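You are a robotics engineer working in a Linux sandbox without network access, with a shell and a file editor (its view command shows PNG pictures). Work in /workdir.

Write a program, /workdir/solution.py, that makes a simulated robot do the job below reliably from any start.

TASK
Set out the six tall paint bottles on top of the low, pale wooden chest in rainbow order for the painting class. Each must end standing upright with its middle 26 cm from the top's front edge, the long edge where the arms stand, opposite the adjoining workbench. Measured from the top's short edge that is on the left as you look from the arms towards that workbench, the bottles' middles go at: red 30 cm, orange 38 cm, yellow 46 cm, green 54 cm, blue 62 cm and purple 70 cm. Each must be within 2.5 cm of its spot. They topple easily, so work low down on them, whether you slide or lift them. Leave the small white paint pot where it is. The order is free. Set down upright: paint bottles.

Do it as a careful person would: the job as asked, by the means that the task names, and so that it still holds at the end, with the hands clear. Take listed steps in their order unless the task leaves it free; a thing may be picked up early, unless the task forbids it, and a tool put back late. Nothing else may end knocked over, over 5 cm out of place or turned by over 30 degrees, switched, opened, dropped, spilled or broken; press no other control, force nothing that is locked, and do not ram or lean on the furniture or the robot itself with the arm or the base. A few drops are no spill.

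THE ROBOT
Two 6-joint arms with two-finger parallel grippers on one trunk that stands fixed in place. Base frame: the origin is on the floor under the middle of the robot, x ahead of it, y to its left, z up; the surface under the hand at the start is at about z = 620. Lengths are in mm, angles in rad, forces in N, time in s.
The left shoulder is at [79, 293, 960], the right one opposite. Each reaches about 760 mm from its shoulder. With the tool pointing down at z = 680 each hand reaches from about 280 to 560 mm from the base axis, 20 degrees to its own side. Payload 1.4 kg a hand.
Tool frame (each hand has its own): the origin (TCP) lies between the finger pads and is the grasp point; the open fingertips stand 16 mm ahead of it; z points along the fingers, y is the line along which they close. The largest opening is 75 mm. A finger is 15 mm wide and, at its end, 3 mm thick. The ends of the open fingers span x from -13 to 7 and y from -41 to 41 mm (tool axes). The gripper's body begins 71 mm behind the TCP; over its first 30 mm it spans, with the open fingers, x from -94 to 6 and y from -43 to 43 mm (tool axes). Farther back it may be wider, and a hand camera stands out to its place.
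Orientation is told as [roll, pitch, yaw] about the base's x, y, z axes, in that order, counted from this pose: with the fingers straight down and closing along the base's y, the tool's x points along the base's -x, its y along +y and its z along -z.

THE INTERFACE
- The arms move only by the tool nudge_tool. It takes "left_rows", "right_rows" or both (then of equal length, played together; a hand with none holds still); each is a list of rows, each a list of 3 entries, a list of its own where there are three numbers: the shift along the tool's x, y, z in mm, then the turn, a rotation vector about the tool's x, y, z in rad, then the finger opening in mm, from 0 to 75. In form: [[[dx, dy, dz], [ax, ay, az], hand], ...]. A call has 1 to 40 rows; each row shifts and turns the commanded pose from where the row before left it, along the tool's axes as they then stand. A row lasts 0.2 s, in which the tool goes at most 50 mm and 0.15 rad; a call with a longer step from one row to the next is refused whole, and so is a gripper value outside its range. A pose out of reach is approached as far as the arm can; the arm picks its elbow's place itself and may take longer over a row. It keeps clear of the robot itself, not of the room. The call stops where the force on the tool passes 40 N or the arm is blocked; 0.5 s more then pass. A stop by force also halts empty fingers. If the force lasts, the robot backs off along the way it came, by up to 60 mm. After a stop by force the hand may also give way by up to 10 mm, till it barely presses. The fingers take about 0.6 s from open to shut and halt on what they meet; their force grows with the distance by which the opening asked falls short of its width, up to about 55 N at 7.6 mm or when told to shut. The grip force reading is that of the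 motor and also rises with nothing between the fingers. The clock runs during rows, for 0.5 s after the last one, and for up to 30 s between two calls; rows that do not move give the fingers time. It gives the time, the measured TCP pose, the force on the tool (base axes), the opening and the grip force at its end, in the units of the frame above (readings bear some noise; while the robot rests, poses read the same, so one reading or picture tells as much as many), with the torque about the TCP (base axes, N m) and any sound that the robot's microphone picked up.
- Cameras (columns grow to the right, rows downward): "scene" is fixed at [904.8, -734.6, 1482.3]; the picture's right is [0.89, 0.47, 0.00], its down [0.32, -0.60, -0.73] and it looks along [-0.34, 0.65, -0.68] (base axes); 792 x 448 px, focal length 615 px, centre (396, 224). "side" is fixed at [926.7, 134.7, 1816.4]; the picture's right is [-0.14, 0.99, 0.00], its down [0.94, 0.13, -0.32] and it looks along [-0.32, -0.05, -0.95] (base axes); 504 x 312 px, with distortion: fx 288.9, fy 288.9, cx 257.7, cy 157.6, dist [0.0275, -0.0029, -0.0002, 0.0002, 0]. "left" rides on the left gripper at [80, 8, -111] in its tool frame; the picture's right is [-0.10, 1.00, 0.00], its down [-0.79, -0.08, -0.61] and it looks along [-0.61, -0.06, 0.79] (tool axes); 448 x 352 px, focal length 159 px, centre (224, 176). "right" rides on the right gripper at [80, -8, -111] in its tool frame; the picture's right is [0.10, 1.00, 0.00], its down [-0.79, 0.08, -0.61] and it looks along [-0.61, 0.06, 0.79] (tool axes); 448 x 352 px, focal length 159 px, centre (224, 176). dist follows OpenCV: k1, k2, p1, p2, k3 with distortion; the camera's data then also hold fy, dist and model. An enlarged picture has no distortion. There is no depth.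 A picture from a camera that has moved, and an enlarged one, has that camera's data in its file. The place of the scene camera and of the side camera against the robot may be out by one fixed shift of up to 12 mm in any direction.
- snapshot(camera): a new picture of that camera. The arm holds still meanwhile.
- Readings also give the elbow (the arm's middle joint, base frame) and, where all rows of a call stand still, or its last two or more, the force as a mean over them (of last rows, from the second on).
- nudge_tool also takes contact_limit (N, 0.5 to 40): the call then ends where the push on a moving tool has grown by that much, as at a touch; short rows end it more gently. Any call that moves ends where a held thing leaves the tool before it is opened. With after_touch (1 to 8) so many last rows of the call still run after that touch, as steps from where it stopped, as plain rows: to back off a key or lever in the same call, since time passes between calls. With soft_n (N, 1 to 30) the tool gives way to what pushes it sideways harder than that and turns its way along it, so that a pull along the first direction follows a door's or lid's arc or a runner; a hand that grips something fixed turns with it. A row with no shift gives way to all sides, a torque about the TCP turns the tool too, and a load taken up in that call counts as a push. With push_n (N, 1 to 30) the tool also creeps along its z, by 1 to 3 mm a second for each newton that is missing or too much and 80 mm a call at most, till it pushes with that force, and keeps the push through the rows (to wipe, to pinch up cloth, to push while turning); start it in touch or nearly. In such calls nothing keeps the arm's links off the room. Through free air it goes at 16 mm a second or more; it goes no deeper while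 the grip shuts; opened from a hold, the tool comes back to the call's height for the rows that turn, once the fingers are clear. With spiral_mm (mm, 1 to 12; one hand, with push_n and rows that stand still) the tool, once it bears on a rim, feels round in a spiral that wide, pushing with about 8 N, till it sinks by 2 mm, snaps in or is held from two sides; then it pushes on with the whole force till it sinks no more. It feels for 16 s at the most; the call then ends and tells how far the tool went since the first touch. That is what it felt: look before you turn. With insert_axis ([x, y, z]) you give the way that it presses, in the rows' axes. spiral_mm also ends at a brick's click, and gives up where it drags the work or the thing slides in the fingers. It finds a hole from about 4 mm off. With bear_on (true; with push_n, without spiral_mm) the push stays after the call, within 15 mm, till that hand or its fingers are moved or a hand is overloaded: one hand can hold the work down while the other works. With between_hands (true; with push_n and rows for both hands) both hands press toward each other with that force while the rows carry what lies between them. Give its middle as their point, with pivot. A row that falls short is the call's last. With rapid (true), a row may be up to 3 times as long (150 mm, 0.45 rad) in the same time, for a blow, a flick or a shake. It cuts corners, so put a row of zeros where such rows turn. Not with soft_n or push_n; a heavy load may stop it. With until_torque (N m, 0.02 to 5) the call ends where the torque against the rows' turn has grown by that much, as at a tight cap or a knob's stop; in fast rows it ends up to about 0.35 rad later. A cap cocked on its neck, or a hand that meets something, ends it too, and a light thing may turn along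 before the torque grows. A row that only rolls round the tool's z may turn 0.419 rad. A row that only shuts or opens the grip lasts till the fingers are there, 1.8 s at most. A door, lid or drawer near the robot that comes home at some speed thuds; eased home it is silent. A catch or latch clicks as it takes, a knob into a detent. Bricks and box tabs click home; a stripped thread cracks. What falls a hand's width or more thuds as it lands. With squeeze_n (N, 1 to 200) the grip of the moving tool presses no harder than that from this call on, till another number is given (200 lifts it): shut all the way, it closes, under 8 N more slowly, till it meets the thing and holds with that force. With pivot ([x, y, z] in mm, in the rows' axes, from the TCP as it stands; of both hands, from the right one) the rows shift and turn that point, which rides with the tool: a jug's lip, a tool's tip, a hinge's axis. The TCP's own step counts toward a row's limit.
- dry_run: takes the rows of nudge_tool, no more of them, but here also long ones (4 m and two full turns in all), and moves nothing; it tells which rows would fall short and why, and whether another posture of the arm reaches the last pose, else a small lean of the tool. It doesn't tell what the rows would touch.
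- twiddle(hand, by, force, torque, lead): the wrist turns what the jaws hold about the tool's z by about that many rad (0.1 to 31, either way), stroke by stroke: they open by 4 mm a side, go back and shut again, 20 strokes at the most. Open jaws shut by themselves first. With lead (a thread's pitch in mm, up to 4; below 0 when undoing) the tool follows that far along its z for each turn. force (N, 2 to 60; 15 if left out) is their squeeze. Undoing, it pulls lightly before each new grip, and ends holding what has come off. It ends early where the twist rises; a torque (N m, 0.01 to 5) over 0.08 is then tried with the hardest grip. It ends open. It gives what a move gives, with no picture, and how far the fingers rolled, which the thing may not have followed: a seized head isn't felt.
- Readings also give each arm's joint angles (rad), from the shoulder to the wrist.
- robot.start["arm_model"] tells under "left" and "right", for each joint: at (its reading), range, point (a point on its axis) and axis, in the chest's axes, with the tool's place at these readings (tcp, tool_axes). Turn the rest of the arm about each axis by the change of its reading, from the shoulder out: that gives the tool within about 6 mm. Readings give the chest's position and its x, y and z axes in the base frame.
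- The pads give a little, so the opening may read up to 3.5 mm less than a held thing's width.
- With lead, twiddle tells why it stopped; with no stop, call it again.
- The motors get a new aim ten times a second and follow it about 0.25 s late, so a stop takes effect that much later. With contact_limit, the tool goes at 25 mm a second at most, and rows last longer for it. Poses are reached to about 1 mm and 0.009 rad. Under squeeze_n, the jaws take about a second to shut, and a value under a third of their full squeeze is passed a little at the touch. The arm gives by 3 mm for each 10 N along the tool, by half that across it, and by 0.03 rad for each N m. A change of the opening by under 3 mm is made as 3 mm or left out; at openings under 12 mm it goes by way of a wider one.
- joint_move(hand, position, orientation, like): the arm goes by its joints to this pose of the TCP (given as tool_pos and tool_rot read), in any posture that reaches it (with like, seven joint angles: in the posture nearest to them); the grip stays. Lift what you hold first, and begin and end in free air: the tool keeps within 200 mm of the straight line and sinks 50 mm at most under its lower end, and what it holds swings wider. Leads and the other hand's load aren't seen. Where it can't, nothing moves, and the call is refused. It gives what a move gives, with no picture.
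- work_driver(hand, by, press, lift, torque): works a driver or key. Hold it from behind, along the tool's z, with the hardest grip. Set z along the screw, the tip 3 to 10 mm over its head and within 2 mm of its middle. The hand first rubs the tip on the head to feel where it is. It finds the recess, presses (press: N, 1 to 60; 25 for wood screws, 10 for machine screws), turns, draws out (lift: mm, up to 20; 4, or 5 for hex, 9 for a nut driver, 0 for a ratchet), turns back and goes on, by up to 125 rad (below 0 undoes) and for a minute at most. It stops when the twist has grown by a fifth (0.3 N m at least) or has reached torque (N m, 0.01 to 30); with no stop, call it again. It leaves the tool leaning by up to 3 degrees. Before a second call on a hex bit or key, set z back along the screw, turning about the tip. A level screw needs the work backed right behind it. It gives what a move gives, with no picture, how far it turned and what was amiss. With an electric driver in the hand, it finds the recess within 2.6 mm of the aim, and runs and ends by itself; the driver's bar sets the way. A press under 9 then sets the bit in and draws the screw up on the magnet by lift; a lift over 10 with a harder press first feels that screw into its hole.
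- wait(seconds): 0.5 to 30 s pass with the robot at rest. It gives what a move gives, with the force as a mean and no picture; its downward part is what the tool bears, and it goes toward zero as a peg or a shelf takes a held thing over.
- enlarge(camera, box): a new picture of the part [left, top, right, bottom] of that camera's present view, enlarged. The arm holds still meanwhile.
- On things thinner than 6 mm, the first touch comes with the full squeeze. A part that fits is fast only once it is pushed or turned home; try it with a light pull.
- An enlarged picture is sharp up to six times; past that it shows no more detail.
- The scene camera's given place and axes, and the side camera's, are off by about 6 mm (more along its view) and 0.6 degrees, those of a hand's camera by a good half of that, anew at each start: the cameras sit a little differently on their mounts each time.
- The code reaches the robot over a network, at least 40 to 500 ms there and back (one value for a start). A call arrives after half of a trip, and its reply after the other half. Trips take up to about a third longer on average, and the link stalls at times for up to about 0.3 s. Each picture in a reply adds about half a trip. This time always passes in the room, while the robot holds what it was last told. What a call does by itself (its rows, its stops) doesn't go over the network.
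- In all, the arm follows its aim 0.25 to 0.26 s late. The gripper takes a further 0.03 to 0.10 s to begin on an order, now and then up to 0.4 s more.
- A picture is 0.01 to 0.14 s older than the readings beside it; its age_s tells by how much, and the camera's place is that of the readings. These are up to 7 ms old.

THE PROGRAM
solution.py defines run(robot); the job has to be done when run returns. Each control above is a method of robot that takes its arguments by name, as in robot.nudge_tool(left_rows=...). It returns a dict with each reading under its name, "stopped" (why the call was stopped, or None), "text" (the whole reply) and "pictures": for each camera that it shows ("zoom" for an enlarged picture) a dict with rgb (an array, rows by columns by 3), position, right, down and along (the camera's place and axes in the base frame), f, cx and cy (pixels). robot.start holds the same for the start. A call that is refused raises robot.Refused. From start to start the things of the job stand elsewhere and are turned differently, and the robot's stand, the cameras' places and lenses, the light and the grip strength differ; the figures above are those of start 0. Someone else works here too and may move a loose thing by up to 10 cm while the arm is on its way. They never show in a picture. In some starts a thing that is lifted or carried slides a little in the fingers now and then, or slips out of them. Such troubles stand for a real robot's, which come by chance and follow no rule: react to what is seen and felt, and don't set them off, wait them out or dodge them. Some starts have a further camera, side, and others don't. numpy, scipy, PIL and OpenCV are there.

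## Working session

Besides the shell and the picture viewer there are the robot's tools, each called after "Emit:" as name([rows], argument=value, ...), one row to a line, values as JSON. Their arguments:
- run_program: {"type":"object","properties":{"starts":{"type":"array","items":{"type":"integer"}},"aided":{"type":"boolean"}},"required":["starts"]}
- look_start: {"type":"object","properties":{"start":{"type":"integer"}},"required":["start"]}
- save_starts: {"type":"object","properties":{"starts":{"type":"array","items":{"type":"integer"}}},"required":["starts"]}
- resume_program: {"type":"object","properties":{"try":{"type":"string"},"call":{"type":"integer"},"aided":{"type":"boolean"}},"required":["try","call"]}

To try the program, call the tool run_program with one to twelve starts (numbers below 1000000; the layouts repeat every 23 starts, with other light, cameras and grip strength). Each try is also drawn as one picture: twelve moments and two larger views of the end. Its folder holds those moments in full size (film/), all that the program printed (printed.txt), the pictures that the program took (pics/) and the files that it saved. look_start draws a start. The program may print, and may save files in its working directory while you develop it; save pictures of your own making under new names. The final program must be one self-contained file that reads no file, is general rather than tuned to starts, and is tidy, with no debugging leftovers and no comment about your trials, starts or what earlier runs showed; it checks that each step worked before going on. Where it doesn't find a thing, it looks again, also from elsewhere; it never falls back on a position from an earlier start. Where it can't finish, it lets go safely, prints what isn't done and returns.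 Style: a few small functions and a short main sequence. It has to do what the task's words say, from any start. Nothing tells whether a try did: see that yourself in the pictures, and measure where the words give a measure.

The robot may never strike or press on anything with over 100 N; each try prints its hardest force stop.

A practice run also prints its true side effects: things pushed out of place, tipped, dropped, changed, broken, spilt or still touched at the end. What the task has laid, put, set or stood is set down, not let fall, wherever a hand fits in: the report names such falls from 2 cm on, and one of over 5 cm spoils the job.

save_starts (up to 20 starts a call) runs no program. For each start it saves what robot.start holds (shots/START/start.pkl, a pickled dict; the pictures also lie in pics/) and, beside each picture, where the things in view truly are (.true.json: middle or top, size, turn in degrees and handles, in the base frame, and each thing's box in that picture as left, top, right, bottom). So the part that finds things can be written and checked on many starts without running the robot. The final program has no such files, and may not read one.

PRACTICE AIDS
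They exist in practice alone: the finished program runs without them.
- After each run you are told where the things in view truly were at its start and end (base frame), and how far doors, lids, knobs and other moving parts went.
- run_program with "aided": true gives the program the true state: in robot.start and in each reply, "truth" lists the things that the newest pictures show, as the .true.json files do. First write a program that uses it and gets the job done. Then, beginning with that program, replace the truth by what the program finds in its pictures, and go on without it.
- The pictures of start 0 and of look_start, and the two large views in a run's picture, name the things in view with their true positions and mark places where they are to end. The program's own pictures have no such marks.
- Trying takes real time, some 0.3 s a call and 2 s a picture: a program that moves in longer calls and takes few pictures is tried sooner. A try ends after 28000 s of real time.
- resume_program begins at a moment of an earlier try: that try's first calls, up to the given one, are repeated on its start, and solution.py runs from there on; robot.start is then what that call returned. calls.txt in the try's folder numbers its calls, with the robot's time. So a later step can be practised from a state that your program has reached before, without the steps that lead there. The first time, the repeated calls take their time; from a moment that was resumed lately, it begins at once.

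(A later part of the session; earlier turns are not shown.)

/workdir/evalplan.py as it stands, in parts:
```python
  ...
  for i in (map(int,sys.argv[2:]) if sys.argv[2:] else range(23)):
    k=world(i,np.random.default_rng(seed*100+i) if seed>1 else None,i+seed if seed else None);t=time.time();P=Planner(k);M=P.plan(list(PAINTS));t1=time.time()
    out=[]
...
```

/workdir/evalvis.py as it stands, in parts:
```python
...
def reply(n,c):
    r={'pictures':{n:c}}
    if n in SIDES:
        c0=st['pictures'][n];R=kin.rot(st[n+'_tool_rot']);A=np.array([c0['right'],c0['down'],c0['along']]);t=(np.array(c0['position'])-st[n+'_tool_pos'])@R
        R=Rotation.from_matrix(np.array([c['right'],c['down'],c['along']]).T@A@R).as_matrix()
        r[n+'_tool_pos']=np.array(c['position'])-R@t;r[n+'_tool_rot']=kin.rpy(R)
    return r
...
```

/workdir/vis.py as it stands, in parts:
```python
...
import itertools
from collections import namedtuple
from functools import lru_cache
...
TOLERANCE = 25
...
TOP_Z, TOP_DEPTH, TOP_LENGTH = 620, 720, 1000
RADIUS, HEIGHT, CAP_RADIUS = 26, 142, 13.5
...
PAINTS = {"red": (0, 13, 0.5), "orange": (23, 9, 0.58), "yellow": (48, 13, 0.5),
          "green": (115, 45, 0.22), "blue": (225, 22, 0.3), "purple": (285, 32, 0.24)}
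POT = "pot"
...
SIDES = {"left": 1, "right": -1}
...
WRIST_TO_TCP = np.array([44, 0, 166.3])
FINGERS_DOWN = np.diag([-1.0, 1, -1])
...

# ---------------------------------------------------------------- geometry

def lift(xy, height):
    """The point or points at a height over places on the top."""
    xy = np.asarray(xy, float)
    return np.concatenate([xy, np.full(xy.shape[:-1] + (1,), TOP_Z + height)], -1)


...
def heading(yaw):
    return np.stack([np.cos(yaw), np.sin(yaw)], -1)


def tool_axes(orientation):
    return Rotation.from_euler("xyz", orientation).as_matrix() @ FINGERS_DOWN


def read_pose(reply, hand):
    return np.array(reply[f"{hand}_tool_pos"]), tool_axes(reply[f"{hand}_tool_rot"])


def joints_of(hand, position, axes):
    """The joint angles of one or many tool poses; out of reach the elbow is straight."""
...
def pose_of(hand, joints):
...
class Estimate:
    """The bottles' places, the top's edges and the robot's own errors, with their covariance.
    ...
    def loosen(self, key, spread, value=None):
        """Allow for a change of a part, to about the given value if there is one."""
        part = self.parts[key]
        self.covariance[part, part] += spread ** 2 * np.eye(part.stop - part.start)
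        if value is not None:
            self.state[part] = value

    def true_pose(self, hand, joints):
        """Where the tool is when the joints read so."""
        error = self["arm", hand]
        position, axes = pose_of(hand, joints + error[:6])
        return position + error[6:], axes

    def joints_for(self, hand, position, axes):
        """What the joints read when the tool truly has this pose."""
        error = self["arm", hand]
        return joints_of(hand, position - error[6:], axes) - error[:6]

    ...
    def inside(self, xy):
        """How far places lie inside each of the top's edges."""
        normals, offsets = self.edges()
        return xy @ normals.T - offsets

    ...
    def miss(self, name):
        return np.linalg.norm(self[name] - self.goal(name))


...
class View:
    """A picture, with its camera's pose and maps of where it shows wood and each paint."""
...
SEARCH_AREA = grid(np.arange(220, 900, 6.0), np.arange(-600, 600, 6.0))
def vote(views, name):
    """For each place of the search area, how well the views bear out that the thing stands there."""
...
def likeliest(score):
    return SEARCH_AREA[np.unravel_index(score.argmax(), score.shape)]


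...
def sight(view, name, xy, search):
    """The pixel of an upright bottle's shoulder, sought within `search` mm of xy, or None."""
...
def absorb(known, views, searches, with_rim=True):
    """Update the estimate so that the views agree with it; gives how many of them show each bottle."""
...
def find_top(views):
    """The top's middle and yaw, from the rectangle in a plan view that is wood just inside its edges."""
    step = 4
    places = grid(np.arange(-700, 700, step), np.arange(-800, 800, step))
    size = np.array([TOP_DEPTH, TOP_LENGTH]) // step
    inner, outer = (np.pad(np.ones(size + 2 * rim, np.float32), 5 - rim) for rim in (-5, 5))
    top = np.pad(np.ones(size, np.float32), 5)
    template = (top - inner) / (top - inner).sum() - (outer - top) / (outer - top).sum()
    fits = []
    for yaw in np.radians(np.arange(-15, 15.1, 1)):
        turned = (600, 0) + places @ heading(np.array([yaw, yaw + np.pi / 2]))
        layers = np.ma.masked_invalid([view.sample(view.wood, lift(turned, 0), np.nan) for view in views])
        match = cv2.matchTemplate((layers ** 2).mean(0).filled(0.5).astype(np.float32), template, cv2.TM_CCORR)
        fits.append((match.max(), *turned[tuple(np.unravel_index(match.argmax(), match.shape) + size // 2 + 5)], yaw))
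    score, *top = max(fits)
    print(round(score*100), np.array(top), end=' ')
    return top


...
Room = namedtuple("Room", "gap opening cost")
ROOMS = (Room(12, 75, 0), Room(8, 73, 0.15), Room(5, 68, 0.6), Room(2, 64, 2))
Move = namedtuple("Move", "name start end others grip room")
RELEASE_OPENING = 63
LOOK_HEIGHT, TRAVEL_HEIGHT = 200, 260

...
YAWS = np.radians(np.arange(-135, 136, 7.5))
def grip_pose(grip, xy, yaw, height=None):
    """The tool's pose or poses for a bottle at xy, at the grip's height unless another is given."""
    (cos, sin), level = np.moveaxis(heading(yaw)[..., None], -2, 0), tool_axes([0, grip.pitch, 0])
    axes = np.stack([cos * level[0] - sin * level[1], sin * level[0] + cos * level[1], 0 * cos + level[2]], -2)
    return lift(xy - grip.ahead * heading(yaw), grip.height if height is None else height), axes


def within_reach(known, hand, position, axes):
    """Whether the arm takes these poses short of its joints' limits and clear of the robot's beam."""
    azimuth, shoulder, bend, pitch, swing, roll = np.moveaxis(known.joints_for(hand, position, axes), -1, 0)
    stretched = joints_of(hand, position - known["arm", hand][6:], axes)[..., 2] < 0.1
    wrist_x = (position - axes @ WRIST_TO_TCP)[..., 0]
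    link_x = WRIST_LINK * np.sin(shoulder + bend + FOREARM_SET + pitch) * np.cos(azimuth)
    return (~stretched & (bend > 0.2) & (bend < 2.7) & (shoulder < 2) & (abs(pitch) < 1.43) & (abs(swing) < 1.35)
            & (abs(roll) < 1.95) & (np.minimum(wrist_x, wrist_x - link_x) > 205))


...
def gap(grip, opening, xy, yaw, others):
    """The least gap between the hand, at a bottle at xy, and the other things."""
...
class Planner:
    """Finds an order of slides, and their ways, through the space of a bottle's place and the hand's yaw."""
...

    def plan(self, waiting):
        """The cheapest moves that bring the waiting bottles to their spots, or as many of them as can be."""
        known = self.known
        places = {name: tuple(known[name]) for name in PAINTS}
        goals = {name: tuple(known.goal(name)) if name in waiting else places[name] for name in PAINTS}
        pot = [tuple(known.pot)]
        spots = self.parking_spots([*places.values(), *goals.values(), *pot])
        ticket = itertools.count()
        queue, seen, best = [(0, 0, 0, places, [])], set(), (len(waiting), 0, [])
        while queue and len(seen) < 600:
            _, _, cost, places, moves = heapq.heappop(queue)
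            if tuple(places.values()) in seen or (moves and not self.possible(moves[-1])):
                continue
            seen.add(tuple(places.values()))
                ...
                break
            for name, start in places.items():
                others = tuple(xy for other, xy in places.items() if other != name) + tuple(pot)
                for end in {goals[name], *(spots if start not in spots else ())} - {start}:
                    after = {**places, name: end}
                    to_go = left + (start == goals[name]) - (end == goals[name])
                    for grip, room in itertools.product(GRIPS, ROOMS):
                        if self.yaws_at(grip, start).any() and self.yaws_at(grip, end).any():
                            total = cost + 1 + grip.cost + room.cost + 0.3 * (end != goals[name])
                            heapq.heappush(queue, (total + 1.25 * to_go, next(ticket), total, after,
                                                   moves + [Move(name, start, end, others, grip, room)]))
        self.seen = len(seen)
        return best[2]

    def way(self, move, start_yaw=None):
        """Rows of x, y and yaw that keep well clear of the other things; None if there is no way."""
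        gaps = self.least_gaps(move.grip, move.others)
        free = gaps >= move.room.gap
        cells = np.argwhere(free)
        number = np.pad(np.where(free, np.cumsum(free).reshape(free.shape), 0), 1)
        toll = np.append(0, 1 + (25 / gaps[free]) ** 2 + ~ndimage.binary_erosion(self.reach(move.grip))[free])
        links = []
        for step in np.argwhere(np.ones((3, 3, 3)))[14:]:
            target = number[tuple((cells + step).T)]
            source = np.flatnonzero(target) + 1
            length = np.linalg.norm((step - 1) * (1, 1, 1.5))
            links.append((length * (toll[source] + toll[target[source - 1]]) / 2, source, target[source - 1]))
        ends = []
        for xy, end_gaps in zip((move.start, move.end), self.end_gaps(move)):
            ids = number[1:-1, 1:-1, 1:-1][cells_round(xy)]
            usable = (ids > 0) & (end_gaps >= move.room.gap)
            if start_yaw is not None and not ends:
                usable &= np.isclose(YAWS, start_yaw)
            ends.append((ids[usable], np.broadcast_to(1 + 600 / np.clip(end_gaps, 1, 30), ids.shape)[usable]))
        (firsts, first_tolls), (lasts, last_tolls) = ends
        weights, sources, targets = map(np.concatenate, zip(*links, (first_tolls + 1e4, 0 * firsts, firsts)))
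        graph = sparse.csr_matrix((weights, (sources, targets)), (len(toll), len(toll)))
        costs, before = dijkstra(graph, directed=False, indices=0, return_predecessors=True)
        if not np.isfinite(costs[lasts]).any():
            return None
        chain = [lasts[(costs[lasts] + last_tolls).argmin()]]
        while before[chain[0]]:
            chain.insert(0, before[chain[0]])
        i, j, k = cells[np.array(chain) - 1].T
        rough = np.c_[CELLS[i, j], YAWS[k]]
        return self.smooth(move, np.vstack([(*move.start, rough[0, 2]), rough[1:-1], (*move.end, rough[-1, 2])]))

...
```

```bash
cd /workdir && python3 - <<'E'
c=open('parts/c_plan.py').read()
c=c.replace("Room(5, 68, 0.6), Room(2, 64, 2))","Room(5, 68, 0.8), Room(2, 64, 4))").replace("LOOK_HEIGHT, TRAVEL_HEIGHT = 200, 260","LOOK_HEIGHT, TRAVEL_HEIGHT = 180, 275")
c=c.replace("total + 1.25 * to_go","total + 1.1 * to_go")
c=c.replace("def way(self, move, start_yaw=None):","def way(self, move):").replace('''            if start_yaw is not None and not ends:
                usable &= np.isclose(YAWS, start_yaw)
''','').replace('''        if not np.isfinite(costs[lasts]).any():
            return None
''','').replace('"""Rows of x, y and yaw that keep well clear of the other things; None if there is no way."""','"""Rows of x, y and yaw for a possible move that keep well clear of the other things."""')
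c=c.replace('''short of its joints' limits and clear of the robot's beam."""''','''within its joints' limits, clear of the beam and the resting arm."""''')
c=c.replace('''(np.minimum(wrist_x, wrist_x - link_x) > 205))''','''(np.minimum(wrist_x, wrist_x - link_x) > 205)
            & (position[..., 1] * SIDES[hand] > -300))''')
c=c.replace("def plan(self, waiting):","def plan(self, waiting, failures):").replace("pot = [tuple(known.pot)]","pot = [] if known.pot is None else [tuple(known.pot)]")
c=c.replace("total = cost + 1 + grip.cost + room.cost + 0.3 * (end != goals[name])","total = cost + 1 + grip.cost + room.cost + failures[name, grip] + 0.3 * (end != goals[name])")
open('parts/c_plan.py','w').write(c)
a=open('parts/a_head.py').read().replace("from collections import namedtuple","from collections import Counter, namedtuple")
a=a.replace('''# ---------------------------------------------------------------- geometry
''','''class Trouble(Exception):
    """A step did not work."""


# ---------------------------------------------------------------- geometry
''')
open('parts/a_head.py','w').write(a)
b=open('parts/b_vision.py').read()
b=b.replace('''    print(round(score*100), np.array(top), end=' ')
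    return top
''','''    if score < 0.2:
        raise Trouble("the chest's top was not found")
    return top


def calibrate(known, views):
    """Find the bottles and the top, and with them the errors of the arms and the cameras."""
    for name in PAINTS:
        known.loosen(name, 0, likeliest(vote(views, name)))
    absorb(known, views, (100, 50, 20), with_rim=False)
    known.loosen("top", 0, find_top([view for view in views if view.camera in SIDES]))
    absorb(known, views, (20, 10, 10))
    track_pot(known, views)


def track_pot(known, views):
    bottles = np.array([known[name] for name in PAINTS])
    bare = np.linalg.norm(SEARCH_AREA[:, :, None] - bottles, axis=-1).min(-1) > 45
    score = vote(views, POT) * bare * (known.inside(SEARCH_AREA).min(-1) > 30)
    if known.pot is not None:
        distance = np.linalg.norm(SEARCH_AREA - known.pot, axis=-1)
        score *= distance < 140
    if score.max() > 1.1:
        known.pot = likeliest(score)


def track(known, views):
    """Bring the things' places up to date; gives how many of the views show each bottle upright."""
    on_top = known.inside(SEARCH_AREA).min(-1) > 10
    for name in PAINTS:
        places = known[name], likeliest(vote(views, name) * on_top)
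        here, there = (sum(sight(view, name, xy, 8) is not None for view in views) for xy in places)
        jump = np.linalg.norm(places[1] - places[0])
        if jump > 10 and there > max(here, jump > 150):
            known.loosen(name, 20, places[1])
        known.loosen(name, 4)
    seen = absorb(known, views, (20, 10))
    track_pot(known, views)
    return seen
''')
open('parts/b_vision.py','w').write(b)
e=open('evalplan.py').read().replace("P.plan(list(PAINTS))","P.plan(list(PAINTS),Counter())");open('evalplan.py','w').write(e)
E
cat > parts/d_motion.py <<'E'


# ---------------------------------------------------------------- moving

# Poses of the left hand as x, y, z, pitch and yaw; the right hand's are their mirror images.
LOOKOUT = (340, 440, 980, -0.84, -0.7)
TOUR = ((470, 120, 900, -0.61, 0.17), (420, 40, 900, -0.6, 1.1), (360, 200, 880, -0.96, -0.52),
        (450, 300, 890, -0.52, -1.57), (480, 400, 950, -0.17, -1.05), LOOKOUT)
SQUEEZE = 22
GOOD_ENOUGH = 11


class Rig:
    """The robot, moved by true poses."""

    def __init__(self, robot):
        self.robot, self.reply, self.known = robot, robot.start, Estimate()
        self.fixed_cameras = [camera for camera in robot.start["pictures"] if camera not in SIDES]
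        self.command = {hand: read_pose(robot.start, hand) for hand in SIDES}
        self.resting = set()
        self.seen = dict.fromkeys(PAINTS, 0)

    def call(self, hand, control, **arguments):
        """Run a control that moves a hand; it is trouble if it is refused or stops early."""
        try:
            self.reply = control(**arguments)
        except self.robot.Refused as refusal:
            raise Trouble(f"a move of the {hand} hand was refused: {refusal}") from None
        self.resting.discard(hand)
        if self.reply["stopped"]:
            self.command[hand] = read_pose(self.reply, hand)
            raise Trouble(f"the {hand} hand stopped: {self.reply['stopped']}")

    def pose(self, hand):
        return self.known.true_pose(hand, joints_of(hand, *read_pose(self.reply, hand)))

    def width(self, hand):
        return self.reply[f"{hand}_grip_width"]

    def travel(self, hand, pose):
        """Swing a hand through free air, above the bottles."""
        position, axes = command = pose_of(hand, self.known.joints_for(hand, *pose))
        orientation = Rotation.from_matrix(axes @ FINGERS_DOWN).as_euler("xyz")
        self.call(hand, self.robot.joint_move, hand=hand, position=position.tolist(), orientation=orientation.tolist())
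        self.command[hand] = command

    def visit(self, hand, stop):
        x, y, z, pitch, yaw = np.multiply(stop, (1, SIDES[hand], 1, 1, SIDES[hand]))
        self.travel(hand, (np.array([x, y, z]), tool_axes([0, pitch, yaw])))

    def rest(self, hand):
        if hand not in self.resting:
            self.visit(hand, LOOKOUT)
            self.resting.add(hand)

    def follow(self, hand, poses, opening, step=25, **options):
        """Move a hand through poses along straight lines, `step` mm a row at most."""
        rows, (position, axes) = [], self.command[hand]
        for pose in poses:
            target, target_axes = pose_of(hand, self.known.joints_for(hand, *pose))
            turn = Rotation.from_matrix(axes.T @ target_axes).as_rotvec()
            count = int(1 + max(np.linalg.norm(target - position) / step, np.linalg.norm(turn) / 0.09))
            for i in range(count):
                shift = (target - position) / count @ axes @ Rotation.from_rotvec(turn * i / count).as_matrix()
                rows.append([shift.tolist(), (turn / count).tolist(), opening])
            position, axes = target, target_axes
        for first in range(0, len(rows), 40):
            self.call(hand, self.robot.nudge_tool, **{f"{hand}_rows": rows[first:first + 40]}, **options)
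        self.command[hand] = position, axes

    def set_fingers(self, hand, opening):
        rows = [[[0, 0, 0], [0, 0, 0], opening]] * 2
        self.call(hand, self.robot.nudge_tool, **{f"{hand}_rows": rows}, squeeze_n=SQUEEZE)

    def rise(self, hand, opening):
        """Go straight up to the height of travel."""
        position, axes = self.pose(hand)
        heights = np.linspace(position[2] - TOP_Z, TRAVEL_HEIGHT, 8)[1:]
        self.follow(hand, [(lift(position[:2], height), axes) for height in heights], opening, step=35)

    def view(self, camera):
        self.reply = self.robot.snapshot(camera=camera)
        return View(camera, self.reply, self.known)

    def look(self, hands=SIDES):
        self.seen = track(self.known, [self.view(camera) for camera in [*self.fixed_cameras, *hands]])


# ---------------------------------------------------------------- the job

def survey(rig):
    """Picture the top from many poses of both arms and calibrate on it."""
    views = [View(camera, rig.robot.start, rig.known) for camera in rig.robot.start["pictures"]]
    rig.rest("right")
    for hand in SIDES:
        for stop in TOUR:
            rig.visit(hand, stop)
            views.append(rig.view(hand))
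        rig.resting.add(hand)
    calibrate(rig.known, views + [rig.view(camera) for camera in rig.fixed_cameras])
    rig.look()


def updated(known, move, way):
    """The way, bent to begin where its bottle is now; it is trouble if things have moved too far for it."""
    shift = known[move.name] - way[0, :2]
    way = way + np.linspace(1, 0, len(way))[:, None] * (*shift, 0)
    others = [known[name] for name in PAINTS if name != move.name] + ([] if known.pot is None else [known.pot])
    gaps = (gap(move.grip, 2 * RADIUS, way[:, :2], way[:, 2], others).min(),
            gap(move.grip, move.room.opening, way[0, :2], way[0, 2], others),
            gap(move.grip, RELEASE_OPENING, way[-1, :2], way[-1, 2], others))
    if np.linalg.norm(shift) > 15 or min(gaps) < move.room.gap / 2:
        raise Trouble("things are not where they were")
    return way


def take(rig, move, way):
    """Sight the bottle from just above it, come down round it and grip it; gives the grip as it is."""
    known, grip, hand, opening = rig.known, move.grip, move.grip.hand, move.room.opening
    rig.follow(hand, [grip_pose(grip, way[0, :2], way[0, 2], LOOK_HEIGHT)], opening)
    rig.look([other for other in SIDES if other != hand])
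    close_up = rig.view(hand)
    known.loosen(move.name, 8)
    if not absorb(known, [close_up], (25, 10))[move.name]:
        track(known, [close_up])
        raise Trouble(f"the {move.name} bottle does not stand under the hand")
    xy, yaw = np.split(updated(known, move, way)[0], [2])
    poses = [grip_pose(grip, xy, yaw[0], height) for height in np.linspace(LOOK_HEIGHT - 10, grip.height, 6)]
    rig.follow(hand, poses, opening, contact_limit=12)
    rig.set_fingers(hand, 0)
    check_hold(rig, move)
    tcp = rig.pose(hand)[0]
    return grip._replace(height=tcp[2] - TOP_Z, ahead=(xy - tcp[:2]) @ heading(yaw[0]))


def check_hold(rig, move):
    if abs(rig.width(move.grip.hand) - 2 * RADIUS + 2) > 4:
        raise Trouble(f"the {move.name} bottle is not in the grip")


def slide(rig, move, way, grip):
    """Slide the held bottle along its way, and make up for what the arm falls short at the end."""
    hand, (x, y, yaw) = grip.hand, way[-1]

    def held_place():
        return rig.pose(hand)[0][:2] + grip.ahead * heading(yaw)

    try:
        rig.follow(hand, zip(*grip_pose(grip, way[:, :2], way[:, 2], grip.height + 2)), 0, step=15)
        check_hold(rig, move)
        rig.follow(hand, [grip_pose(grip, 2 * np.array([x, y]) - held_place(), yaw, grip.height - 2)], 0, step=3)
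    finally:
        rig.known.loosen(move.name, 10, held_place())


def carry_out(rig, move, way):
    """Do one move; whatever happens, the hand ends open and above the bottles."""
    hand = move.grip.hand
    rig.rest(*set(SIDES) - {hand})
    rig.travel(hand, grip_pose(move.grip, way[0, :2], way[0, 2], TRAVEL_HEIGHT))
    try:
        grip = take(rig, move, way)
        slide(rig, move, updated(rig.known, move, way), grip)
    finally:
        opening = max(RELEASE_OPENING, min(rig.width(hand), 75))
        rig.set_fingers(hand, opening)
        rig.rise(hand, opening)


def arrange(rig):
    """Move by move, looking and planning anew after each, until all bottles are seen on their spots."""
    failures = Counter()
    for _ in range(24):
        waiting = [name for name in PAINTS if rig.known.miss(name) > GOOD_ENOUGH]
        planner = Planner(rig.known)
        moves = planner.plan(waiting, failures)
        if moves:
            try:
                carry_out(rig, moves[0], planner.way(moves[0]))
            except Trouble as trouble:
                print(f"Trying anew: {trouble}.")
                failures[moves[0].name, moves[0].grip] += 0.5
        elif rig.resting == set(SIDES):
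            return
        else:
            for hand in SIDES:
                rig.rest(hand)
        rig.look()


def run(robot):
    rig = Rig(robot)
    try:
        survey(rig)
        arrange(rig)
    except Trouble as trouble:
        print(f"Stopped: {trouble}.")
    for name in PAINTS:
        if not rig.seen[name]:
            print(f"Not done: the {name} bottle is not seen standing upright.")
        elif rig.known.miss(name) > TOLERANCE:
            print(f"Not done: the {name} bottle is {rig.known.miss(name):.0f} mm from its spot.")
E
cat > parts/z_dev.py <<'E'


# ---- practice logging
import pickle
np.set_printoptions(precision=1, suppress=True, linewidth=200)
LOG = open("log.txt", "w")
REC = []
def log(*a):
    print(*a, file=LOG, flush=True)
def _truth(r):
    T = r.get("truth") or []
    T = T["things"] if isinstance(T, dict) else T
    return [t for t in T if t["name"] in ("paint bottle", "paint pot")]
class Spy:
    def __init__(s, robot):
        s.r, s.start, s.Refused, s.n, s.last = robot, robot.start, robot.Refused, 0, []
        REC.append(("start", {}, robot.start))
    def __getattr__(s, name):
        def f(**kw):
            s.n += 1
            r = getattr(s.r, name)(**kw)
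            REC.append((name, kw, r))
            T = _truth(r)
            if name != "snapshot":
                h = kw.get("hand") or [k[:-5] for k in kw if k.endswith("_rows")][0]
                k = RIG[0].known
                p, R = k.true_pose(h, joints_of(h, *read_pose(r, h)))
                near = [t for t in T if np.hypot(*(t["centre"] - p)[:2]) < 45 and t["name"] == "paint bottle"]
                fw = R[:2, 2] / np.hypot(*R[:2, 2])
                rel = [(np.array([(t["centre"] - p)[:2] @ fw, (t["centre"] - p)[:2] @ [-fw[1], fw[0]]]), t["tilt"], t["foot_top_z"][0]) for t in near]
                log(" ", s.n, r["t"], name[:5], h, len(kw.get(h + "_rows", [])), "tcp", p, "F", r[h + "_contact_force"], "w", r[h + "_grip_width"], *rel, (r["stopped"] or "")[:60])
            return r
        return f
RIG = []
_init, _look, _carry, _run, _take = Rig.__init__, Rig.look, carry_out, run, take
def __init(s, robot):
    _init(s, robot); RIG.append(s)
def __look(s, hands=SIDES):
    before = np.array([s.known[n] for n in PAINTS])
    _look(s, hands)
    now = np.array([s.known[n] for n in PAINTS])
    T = [t for rec in REC[-4:] for t in _truth(rec[2]) if t["name"] == "paint bottle"]
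    E = np.array([min((p - t["centre"][:2] for t in T), key=np.linalg.norm) for p in now]) if T else now * 0
    log("look", s.robot.n, "seen", *s.seen.values(), "jump", np.hypot(*(now - before).T).round(), "miss", np.array([s.known.miss(n) for n in PAINTS]).round(), "pot", s.known.pot, *(("off", E.mean(0), "err", np.hypot(*(E - E.mean(0)).T).round()) if T else ()))
def carry_out(rig, move, way):
    log("MOVE", move.name, move.grip.hand, "far" if move.grip.cost else "", move.room.gap, np.array(move.start), np.array(move.end), np.degrees(way[[0, -1], 2]), len(way))
    try:
        _carry(rig, move, way)
    except Trouble as t:
        log("TROUBLE", t); raise
def take(rig, move, way):
    g = _take(rig, move, way)
    log("  grip", round(g.height, 1), round(g.ahead, 1), "shift", rig.known[move.name] - way[0, :2])
    return g
Rig.__init__, Rig.look = __init, __look
def run(robot):
    try:
        _run(Spy(robot))
    finally:
        k = RIG[0].known
        log("arms", *[np.r_[np.degrees(k["arm", h][:6]), k["arm", h][6:]] for h in SIDES], "top", k["top"], RIG[0].fixed_cameras)
        pickle.dump(REC, open("rec.pkl", "wb"))
E
cat > build.sh <<'E'
#!/bin/bash
cd /workdir; cat parts/a_head.py parts/b_vision.py parts/c_plan.py parts/d_motion.py > vis.py
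if [ "$1" = dev ]; then cat vis.py parts/z_dev.py > solution.py; else cp vis.py solution.py; fi
E
chmod +x build.sh; ./build.sh dev; python3 - <<'E'
from vis import *
k=Estimate()
for x,y,z,p,w in TOUR:
    P=np.array([x,y,z*1.]);R=tool_axes([0,p,w]);print(joints_of('left',P,R).round(2),within_reach(k,'left',P,R),(P-R@WRIST_TO_TCP).round())
E
```

```text
[-0.5   0.4   1.47  0.52  0.36 -0.57] True [ 412.  110. 1062.]
[-0.75  0.85  0.72  1.52  0.57 -1.91] False [ 394.  -11. 1062.]
[-0.22 -0.25  2.51 -0.3  -0.25  0.18] True [ 264.  255. 1011.]
[ 0.11  0.52  1.28  1.16 -0.52  1.7 ] True [ 450.  344. 1056.]
[ 0.2   0.66  0.81  1.38 -0.16  1.25] True [ 488.  387. 1121.]
[ 0.77  0.04  1.64  1.11 -0.83  1.42] True [ 268.  501. 1124.]
```

```bash
cd /workdir && sed -i 's/(420, 40, 900, -0.6, 1.1)/(430, 60, 890, -0.72, 0.9)/' parts/d_motion.py && ./build.sh dev && python3 - <<'E'
from vis import *
k=Estimate()
for x,y,z,p,w in TOUR:
    P=np.array([x,y,z*1.]);R=tool_axes([0,p,w]);print(joints_of('left',P,R).round(2),within_reach(k,'left',P,R),(P-R@WRIST_TO_TCP).round())
E
```

```text
[-0.5   0.4   1.47  0.52  0.36 -0.57] True [ 412.  110. 1062.]
[-0.75  0.73  0.99  1.25  0.72 -1.68] True [ 382.    0. 1044.]
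[-0.22 -0.25  2.51 -0.3  -0.25  0.18] True [ 264.  255. 1011.]
[ 0.11  0.52  1.28  1.16 -0.52  1.7 ] True [ 450.  344. 1056.]
[ 0.2   0.66  0.81  1.38 -0.16  1.25] True [ 488.  387. 1121.]
[ 0.77  0.04  1.64  1.11 -0.83  1.42] True [ 268.  501. 1124.]
```

Emit:
run_program(starts=[13], aided=true)

```text
start 13: the program crashed; ended at 0 s after 0 calls; force stops 0; side effects: none; picture: runs/008_start13/film.png
truly, at the start (base frame, mm): paint bottle middle [310.0, -28.0, 691.0], turned 170.0 degrees; plan chest top top [600.0, -10.0, 620.0], turned -90.0 degrees; paint bottle middle [677.0, 58.0, 691.0], turned -13.0 degrees; paint bottle middle [428.0, 144.0, 691.0], turned 171.0 degrees; paint bottle middle [367.0, -189.0, 691.0], turned -152.0 degrees; paint bottle middle [493.0, -255.0, 691.0], turned -26.0 degrees; paint bottle middle [692.0, -193.0, 691.0], turned -106.0 degrees; top plan chest drawer middle [531.0, -10.0, 532.0], slid to 0.0 (shut 0.0, open 613.0)
truly, at the end (base frame, mm): paint bottle middle [310.0, -28.0, 691.0], turned 170.0 degrees; plan chest top top [600.0, -10.0, 620.0], turned -90.0 degrees; paint bottle middle [677.0, 58.0, 691.0], turned -13.0 degrees; paint bottle middle [428.0, 144.0, 691.0], turned 171.0 degrees; paint bottle middle [367.0, -189.0, 691.0], turned -152.0 degrees; paint bottle middle [493.0, -255.0, 691.0], turned -26.0 degrees; paint bottle middle [692.0, -193.0, 691.0], turned -106.0 degrees; top plan chest drawer middle [531.0, -10.0, 532.0], slid to 0.0 (shut 0.0, open 613.0)
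truly, parts that move: top plan chest drawer slides from 0 (shut) to 613 (open) mm: 0 at the start, 0 to 0 on the way, 0 at the end
Traceback (most recent call last):
  File "solution.py", line 851, in run
    _run(Spy(robot))
    ~~~~^^^^^^^^^^^^
  File "solution.py", line 785, in run
    survey(rig)
    ~~~~~~^^^^^
  File "solution.py", line 685, in survey
    rig.rest("right")
    ~~~~~~~~^^^^^^^^^
  File "solution.py", line 644, in rest
    self.visit(hand, LOOKOUT)
    ~~~~~~~~~~^^^^^^^^^^^^^^^
  File "solution.py", line 640, in visit
    self.travel(hand, (np.array([x, y, z]), tool_axes([0, pitch, yaw])))
    ~~~~~~~~~~~^^^^^^^^^^^^^^^^^^^^^^^^^^^^^^^^^^^^^^^^^^^^^^^^^^^^^^^^^
  File "solution.py", line 635, in travel
    self.call(hand, self.robot.joint_move, hand=hand, position=position.tolist(), orientation=orientation.tolist())
    ~~~~~~~~~^^^^^^^^^^^^^^^^^^^^^^^^^^^^^^^^^^^^^^^^^^^^^^^^^^^^^^^^^^^^^^^^^^^^^^^^^^^^^^^^^^^^^^^^^^^^^^^^^^^^^^
TypeError: Rig.call() got multiple values for argument 'hand'
```

```bash
cd /workdir && cat build.sh && cat parts/a_head.py && cat parts/b_vision.py
```

```text
#!/bin/bash
cd /workdir; cat parts/a_head.py parts/b_vision.py parts/c_plan.py parts/d_motion.py > vis.py
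if [ "$1" = dev ]; then cat vis.py parts/z_dev.py > solution.py; else cp vis.py solution.py; fi
"""Slide six paint bottles into a rainbow row on the chest, gripping each low on its body.

Lengths are in mm and angles in rad, in the robot's base frame unless said otherwise.
A pose is a pair: a position, and a matrix whose columns are the axes.
"""
import heapq
import itertools
from collections import Counter, namedtuple
from functools import lru_cache

import cv2
import numpy as np
from scipy import ndimage, sparse
from scipy.sparse.csgraph import dijkstra
from scipy.spatial.transform import Rotation

# The job
ROW_DEPTH = 260
ROW_OFFSETS = {"red": 300, "orange": 380, "yellow": 460, "green": 540, "blue": 620, "purple": 700}
TOLERANCE = 25

# The things: a bottle's outline as (height, radius), a paint as (hue, hue range, least saturation)
TOP_Z, TOP_DEPTH, TOP_LENGTH = 620, 720, 1000
RADIUS, HEIGHT, CAP_RADIUS = 26, 142, 13.5
BODY = ((0, RADIUS), (99, RADIUS), (120, 13))
SHOULDER = ((88, RADIUS),) + BODY[1:]
CAP = ((121, CAP_RADIUS), (HEIGHT, CAP_RADIUS))
PAINTS = {"red": (0, 13, 0.5), "orange": (23, 9, 0.58), "yellow": (48, 13, 0.5),
          "green": (115, 45, 0.22), "blue": (225, 22, 0.3), "purple": (285, 32, 0.24)}
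POT = "pot"

# The arms; their joints are azimuth, shoulder, elbow bend, wrist pitch, swing and roll
SIDES = {"left": 1, "right": -1}
PIVOTS = {hand: np.array([60, 300 * side, 960]) for hand, side in SIDES.items()}
SHOULDER_OUT, UPPER_ARM, FOREARM, FOREARM_SET, WRIST_LINK = 20, 264, 252.2, 0.2402, 74
WRIST_TO_TCP = np.array([44, 0, 166.3])
FINGERS_DOWN = np.diag([-1.0, 1, -1])
FINGERS_AHEAD = np.array([[0.0, 0, 1], [0, 1, 0], [-1, 0, 0]])


class Trouble(Exception):
    """A step did not work."""


# ---------------------------------------------------------------- geometry

def lift(xy, height):
    """The point or points at a height over places on the top."""
    xy = np.asarray(xy, float)
    return np.concatenate([xy, np.full(xy.shape[:-1] + (1,), TOP_Z + height)], -1)


def grid(*axes):
    return np.stack(np.meshgrid(*axes, indexing="ij"), -1)


def heading(yaw):
    return np.stack([np.cos(yaw), np.sin(yaw)], -1)


def tool_axes(orientation):
    return Rotation.from_euler("xyz", orientation).as_matrix() @ FINGERS_DOWN


def read_pose(reply, hand):
    return np.array(reply[f"{hand}_tool_pos"]), tool_axes(reply[f"{hand}_tool_rot"])


def joints_of(hand, position, axes):
    """The joint angles of one or many tool poses; out of reach the elbow is straight."""
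    wrist = position - axes @ WRIST_TO_TCP - PIVOTS[hand]
    azimuth = np.arctan2(wrist[..., 1], wrist[..., 0])
    cos, sin = np.cos(azimuth)[..., None], np.sin(azimuth)[..., None]
    across = cos * axes[..., 1, :] - sin * axes[..., 0, :]
    dip = np.arctan2(-axes[..., 2, 2], (cos * axes[..., 0, :] + sin * axes[..., 1, :])[..., 2])
    out = np.hypot(wrist[..., 0], wrist[..., 1]) - SHOULDER_OUT - WRIST_LINK * np.cos(dip)
    up = wrist[..., 2] + WRIST_LINK * np.sin(dip)
    bend = np.arccos(np.clip((out ** 2 + up ** 2 - UPPER_ARM ** 2 - FOREARM ** 2) / (2 * UPPER_ARM * FOREARM), -1, 1))
    shoulder = np.arctan2(out, up) - np.arctan2(FOREARM * np.sin(bend), UPPER_ARM + FOREARM * np.cos(bend))
    return np.stack([azimuth, shoulder, bend, dip + np.pi / 2 - shoulder - bend - FOREARM_SET,
                     np.arcsin(across[..., 2].clip(-1, 1)), np.arctan2(across[..., 0], across[..., 1])], -1)


def pose_of(hand, joints):
    azimuth, shoulder, bend, pitch, swing, roll = joints
    dip = shoulder + bend + FOREARM_SET + pitch - np.pi / 2
    turn = Rotation.from_euler("ZY", [azimuth, dip]) * Rotation.from_euler("ZX", [swing, roll])
    axes = turn.as_matrix() @ FINGERS_AHEAD
    up, out = np.array([UPPER_ARM, FOREARM, WRIST_LINK]) @ heading([shoulder, shoulder + bend, dip + np.pi / 2])
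    return PIVOTS[hand] + [*((SHOULDER_OUT + out) * heading(azimuth)), up] + axes @ WRIST_TO_TCP, axes


# ---------------------------------------------------------------- what is known

class Estimate:
    """The bottles' places, the top's edges and the robot's own errors, with their covariance.

    An arm's error is an offset for each joint and a shift of its base; a camera's is a shift and
    a turn. The top is given by its middle and its yaw.
    """

    SPREADS = {**{("arm", hand): [0.01, 0.02, 0.03, 0.045, 0.025, 0.035, 12, 6, 10] for hand in SIDES},
               **{hand: [3] * 3 + [0.005] * 3 for hand in SIDES},
               **{camera: [9] * 3 + [0.007] * 3 for camera in ("scene", "side")},
               **{name: [100, 100] for name in PAINTS},
               "top": [30, 30, 0.05]}

    def __init__(self):
        ends = np.cumsum([len(spread) for spread in self.SPREADS.values()])
        self.parts = {key: slice(end - len(spread), end) for (key, spread), end in zip(self.SPREADS.items(), ends)}
        self.state = np.zeros(ends[-1])
        self.covariance = np.diag(np.concatenate(list(self.SPREADS.values())) ** 2)
        self.pot = None

    def __getitem__(self, key):
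        return self.state[self.parts[key]].copy()

    def loosen(self, key, spread, value=None):
        """Allow for a change of a part, to about the given value if there is one."""
        part = self.parts[key]
        self.covariance[part, part] += spread ** 2 * np.eye(part.stop - part.start)
        if value is not None:
            self.state[part] = value

    def true_pose(self, hand, joints):
        """Where the tool is when the joints read so."""
        error = self["arm", hand]
        position, axes = pose_of(hand, joints + error[:6])
        return position + error[6:], axes

    def joints_for(self, hand, position, axes):
        """What the joints read when the tool truly has this pose."""
        error = self["arm", hand]
        return joints_of(hand, position - error[6:], axes) - error[:6]

    def edges(self):
        """The inward normals of the top's front, right, back and left edge, and their offsets."""
        normals = heading(self["top"][2] + np.arange(4) * np.pi / 2)
        return normals, normals @ self["top"][:2] - np.array([TOP_DEPTH, TOP_LENGTH] * 2) / 2

    def inside(self, xy):
        """How far places lie inside each of the top's edges."""
        normals, offsets = self.edges()
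        return xy @ normals.T - offsets

    def goal(self, name):
        normals, offsets = self.edges()
        return (offsets[0] + ROW_DEPTH) * normals[0] + (offsets[3] + ROW_OFFSETS[name]) * normals[3]

    def miss(self, name):
        return np.linalg.norm(self[name] - self.goal(name))


# ---------------------------------------------------------------- seeing

class View:
    """A picture, with its camera's pose and maps of where it shows wood and each paint."""

    def __init__(self, camera, reply, known):
        self.camera, self.picture = camera, reply["pictures"][camera]
        position = np.array(self.picture["position"])
        axes = np.array([self.picture[axis] for axis in ("right", "down", "along")]).T
        if camera in SIDES:
            tcp, tool = read_pose(reply, camera)
            self.joints = joints_of(camera, tcp, tool)
            position, axes = (position - tcp) @ tool, tool.T @ axes
        self.mount = position, axes
        self.aim(known)
        self.sort_colours()

    def aim(self, known):
        """Take the pose that the estimate gives the camera."""
        (position, axes), error = self.mount, known[self.camera]
        self.position, self.axes = position + axes @ error[:3], axes @ Rotation.from_rotvec(error[3:]).as_matrix()
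        if self.camera in SIDES:
            tcp, tool = known.true_pose(self.camera, self.joints)
            self.position, self.axes = tcp + tool @ self.position, tool @ self.axes

    def sort_colours(self):
        rgb = cv2.GaussianBlur(self.picture["rgb"].astype(np.float32) / 255, (3, 3), 0.6)
        hue, saturation, value = cv2.split(cv2.cvtColor(rgb, cv2.COLOR_RGB2HSV))
        middle = lift(grid(np.arange(330, 850, 15), np.arange(-400, 400, 15)), 0)
        seen = self.sample(rgb, middle, 0).reshape(-1, 3)
        seen = seen[seen.max(1) > 0.4]
        wood = np.median(seen if len(seen) else rgb.reshape(-1, 3), axis=0)
        tint = np.clip(saturation * wood.max() / max(np.ptp(wood), 0.05), 0, 1)
        self.wood = np.where(value > 0.55 * wood.max(), tint, np.nan).astype(np.float32)
        self.cover = {POT: np.nan_to_num(1 - self.wood)}
        for name, (tone, spread, least) in PAINTS.items():
            pure = ((abs((hue - tone + 180) % 360 - 180) < spread)
                    & (saturation > least) & (saturation * value > 0.06))
            self.cover[name] = paint_cover(rgb, pure, wood)

    def project(self, points):
        """Pixels of the points; those behind the camera land outside the picture."""
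        pic, local = self.picture, (points - self.position) @ self.axes
        ray = np.where(local[..., 2:] > 10, local[..., :2] / np.maximum(local[..., 2:], 10), 3).clip(-3, 3)
        k1, k2 = pic.get("dist", (0, 0))[:2]
        r2 = np.minimum((ray ** 2).sum(-1, keepdims=True), 3)
        return (ray * (1 + k1 * r2 + k2 * r2 ** 2) * [pic["f"], pic.get("fy", pic["f"])]
                + [pic["cx"] - 0.5, pic["cy"] - 0.5])

    def sample(self, image, points, outside):
        return pick(image, self.project(points), outside)

    def scale(self, xy):
        """Pixels to the millimetre at a bottle's shoulder."""
        return self.picture["f"] / np.linalg.norm(lift(xy, 100) - self.position)


def pick(image, pixels, outside=np.nan):
    return cv2.remap(image, pixels.astype(np.float32), None, cv2.INTER_LINEAR, borderValue=outside)


def paint_cover(rgb, pure, wood):
    """The share of each pixel that a paint covers, from the pixels that show it pure."""
    weight = cv2.blur(pure.astype(np.float32), (5, 5))
    paint = cv2.blur(rgb * pure[..., None], (5, 5)) / np.maximum(weight, 0.01)[..., None] - wood
    share = ((rgb - wood) * paint).sum(-1) / np.maximum((paint ** 2).sum(-1), 1e-3)
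    return (share.clip(0, 1) * (weight > 0.02)).astype(np.float32)


SEARCH_AREA = grid(np.arange(220, 900, 6.0), np.arange(-600, 600, 6.0))


def vote(views, name):
    """For each place of the search area, how well the views bear out that the thing stands there."""
    inside, around = ((0, 60), (0, 108), (-14, 92), (14, 92)), ((-44, 92), (44, 92))
    if name == POT:
        inside, around = ((0, 20), (0, 50), (-14, 40), (14, 40)), ((-40, 30), (40, 30), (0, -45))
    score = 0
    for view in views:
        ray = SEARCH_AREA - view.position[:2]
        across = heading(np.arctan2(ray[..., 1], ray[..., 0]) + np.pi / 2)
        shown = [np.mean([view.sample(view.cover[name], lift(SEARCH_AREA + side * across, height), 0)
                          for side, height in probes], axis=0) for probes in (inside, around)]
        score = score + np.maximum(shown[0] - shown[1], 0)
    return ndimage.gaussian_filter(score, 1)


def likeliest(score):
    return SEARCH_AREA[np.unravel_index(score.argmax(), score.shape)]


def outline(view, xy, profile):
    """The pixels round a bottle's part."""
    circle = heading(np.linspace(0, 2 * np.pi, 24, endpoint=False))
    points = np.concatenate([lift(xy + radius * circle, height) for height, radius in profile])
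    return cv2.convexHull(view.project(points).astype(np.float32))[:, 0]


def fill(polygon, size):
    fine = np.zeros(4 * size[::-1], np.uint8)
    cv2.fillConvexPoly(fine, np.round(4 * polygon + 1.5).astype(np.int32), 255)
    return cv2.resize(fine, tuple(size), interpolation=cv2.INTER_AREA).astype(np.float32) / 255


def sight(view, name, xy, search):
    """The pixel of an upright bottle's shoulder, sought within `search` mm of xy, or None."""
    shoulder = outline(view, xy, SHOULDER)
    frame = np.array(view.wood.shape[::-1])
    rim, slack = int(2 + 8 * view.scale(xy)), int(2 + search * view.scale(xy))
    corner = np.floor(shoulder.min(0)).astype(int) - rim
    size = np.ceil(shoulder.max(0)).astype(int) + rim - corner + 1
    if (corner + size < 0).any() or (corner > frame).any() or (size > frame).any():
        return None
    bare = 1 - fill(outline(view, xy, CAP) - corner, size)
    painted = fill(shoulder - corner, size) * bare
    if painted.sum() < 12:
        return None
    template = (painted - 1 + fill(outline(view, xy, BODY) - corner, size) * bare) / painted.sum()
    shift = np.float32([[1, 0, slack - corner[0]], [0, 1, slack - corner[1]]])
    patch = cv2.warpAffine(view.cover[name], shift, tuple(size + 2 * slack))
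    match = cv2.matchTemplate(patch, template, cv2.TM_CCORR)
    best = match.max()
    found = np.array(ndimage.center_of_mass(np.maximum(match - best + 0.05, 0))[::-1]) - slack
    if best < 0.62 or (shoulder + found < 0).any() or (shoulder + found > frame - 1).any():
        return None
    return view.project(lift(xy, 100)) + found


def rim_points(known, edge, share):
    """Points on the top's edges, each the given share of the way along its edge."""
    normals, offsets = known.edges()
    way = (1 - share) * offsets[(edge + 1) % 4] - share * offsets[edge - 1]
    return lift(offsets[edge, None] * normals[edge] + way[:, None] * normals[(edge + 1) % 4], 0)


def trace_rim(view, known, search):
    """Where the wood ends within `search` pixels of the edges: edge, share, pixel and inward normal."""
    edge, share = np.repeat(np.arange(4), 24), np.tile(np.linspace(0.03, 0.97, 24), 4)
    pixels = view.project(rim_points(known, edge, share))
    along = view.project(rim_points(known, edge, share + 0.002)) - pixels
    inward = along[:, ::-1] * [-1, 1] / np.maximum(np.linalg.norm(along, axis=1, keepdims=True), 1e-9)
    steps = np.arange(-search - 4, search + 4.1, 0.25)
    wood = pick(view.wood, pixels[:, None] + steps[:, None] * inward[:, None])
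    rise = 16 + np.nan_to_num(ndimage.gaussian_filter1d(wood, 3, order=1))[:, 16:-16].argmax(1)
    before, after = (np.take_along_axis(wood, rise[:, None] + way * np.arange(10, 16), 1).mean(1) for way in (-1, 1))
    clear = (before < 0.5) & (after > 0.75) & np.isfinite(wood).all(1) & (known.inside(view.position[:2]) > 0)[edge]
    return edge[clear], share[clear], (pixels + steps[rise, None] * inward)[clear], inward[clear]


def robust_fit(errors, x, softness):
    """A step that makes the errors small, discounting wild ones, and the information gained.

    Each unknown is expected within about 1 of 0.
    """
    error = errors(x)
    slope = np.array([errors(x + 0.01 * unit) - error for unit in np.eye(len(x))]).T / 0.01
    step = np.zeros(len(x))
    for width in softness * np.geomspace(8, 1, 12):
        weighted = slope.T / (1 + ((error + slope @ step) / width) ** 2)
        information = weighted @ slope + np.eye(len(x))
        step = -np.linalg.solve(information, weighted @ error + x)
    return x + step, information


def absorb(known, views, searches, with_rim=True):
    """Update the estimate so that the views agree with it; gives how many of them show each bottle."""
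    prior, root = known.state.copy(), np.linalg.cholesky(known.covariance)

    def errors(x):
        known.state = prior + root @ x
        for view in views:
            view.aim(known)
        misses = [(view.project(lift(known[name], 100)) - pixel) / doubt for view, name, pixel, doubt in sightings]
        misses += [((view.project(rim_points(known, edge, share)) - pixels) * inward).sum(1) / RIM_DOUBT
                   for view, edge, share, pixels, inward in rims]
        return np.concatenate([[]] + misses)

    x = np.zeros(len(prior))
    for search in searches:
        sightings = [(view, name, pixel, 0.5 + 1.5 * view.scale(known[name])) for view in views for name in PAINTS
                     if (pixel := sight(view, name, known[name], search)) is not None]
        rims = [(view, *trace_rim(view, known, search / 3)) for view in views if with_rim]
        x, information = robust_fit(errors, x, max(1, search / 25))
        misses = np.linalg.norm(errors(x)[:2 * len(sightings)].reshape(-1, 2), axis=1)
    known.covariance = root @ np.linalg.solve(information, root.T)
    agreeing = [name for (_, name, _, _), miss in zip(sightings, misses) if miss < 4]
    return {name: agreeing.count(name) for name in PAINTS}


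RIM_DOUBT = 1.2


def find_top(views):
    """The top's middle and yaw, from the rectangle in a plan view that is wood just inside its edges."""
    step = 4
    places = grid(np.arange(-700, 700, step), np.arange(-800, 800, step))
    size = np.array([TOP_DEPTH, TOP_LENGTH]) // step
    inner, outer = (np.pad(np.ones(size + 2 * rim, np.float32), 5 - rim) for rim in (-5, 5))
    top = np.pad(np.ones(size, np.float32), 5)
    template = (top - inner) / (top - inner).sum() - (outer - top) / (outer - top).sum()
    fits = []
    for yaw in np.radians(np.arange(-15, 15.1, 1)):
        turned = (600, 0) + places @ heading(np.array([yaw, yaw + np.pi / 2]))
        layers = np.ma.masked_invalid([view.sample(view.wood, lift(turned, 0), np.nan) for view in views])
        match = cv2.matchTemplate((layers ** 2).mean(0).filled(0.5).astype(np.float32), template, cv2.TM_CCORR)
        fits.append((match.max(), *turned[tuple(np.unravel_index(match.argmax(), match.shape) + size // 2 + 5)], yaw))
    score, *top = max(fits)
    if score < 0.2:
        raise Trouble("the chest's top was not found")
    return top


def calibrate(known, views):
    """Find the bottles and the top, and with them the errors of the arms and the cameras."""
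    for name in PAINTS:
        known.loosen(name, 0, likeliest(vote(views, name)))
    absorb(known, views, (100, 50, 20), with_rim=False)
    known.loosen("top", 0, find_top([view for view in views if view.camera in SIDES]))
    absorb(known, views, (20, 10, 10))
    track_pot(known, views)


def track_pot(known, views):
    bottles = np.array([known[name] for name in PAINTS])
    bare = np.linalg.norm(SEARCH_AREA[:, :, None] - bottles, axis=-1).min(-1) > 45
    score = vote(views, POT) * bare * (known.inside(SEARCH_AREA).min(-1) > 30)
    if known.pot is not None:
        distance = np.linalg.norm(SEARCH_AREA - known.pot, axis=-1)
        score *= distance < 140
    if score.max() > 1.1:
        known.pot = likeliest(score)


def track(known, views):
    """Bring the things' places up to date; gives how many of the views show each bottle upright."""
    on_top = known.inside(SEARCH_AREA).min(-1) > 10
    for name in PAINTS:
        places = known[name], likeliest(vote(views, name) * on_top)
        here, there = (sum(sight(view, name, xy, 8) is not None for view in views) for xy in places)
        jump = np.linalg.norm(places[1] - places[0])
        if jump > 10 and there > max(here, jump > 150):
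            known.loosen(name, 20, places[1])
        known.loosen(name, 4)
    seen = absorb(known, views, (20, 10))
    track_pot(known, views)
    return seen
```

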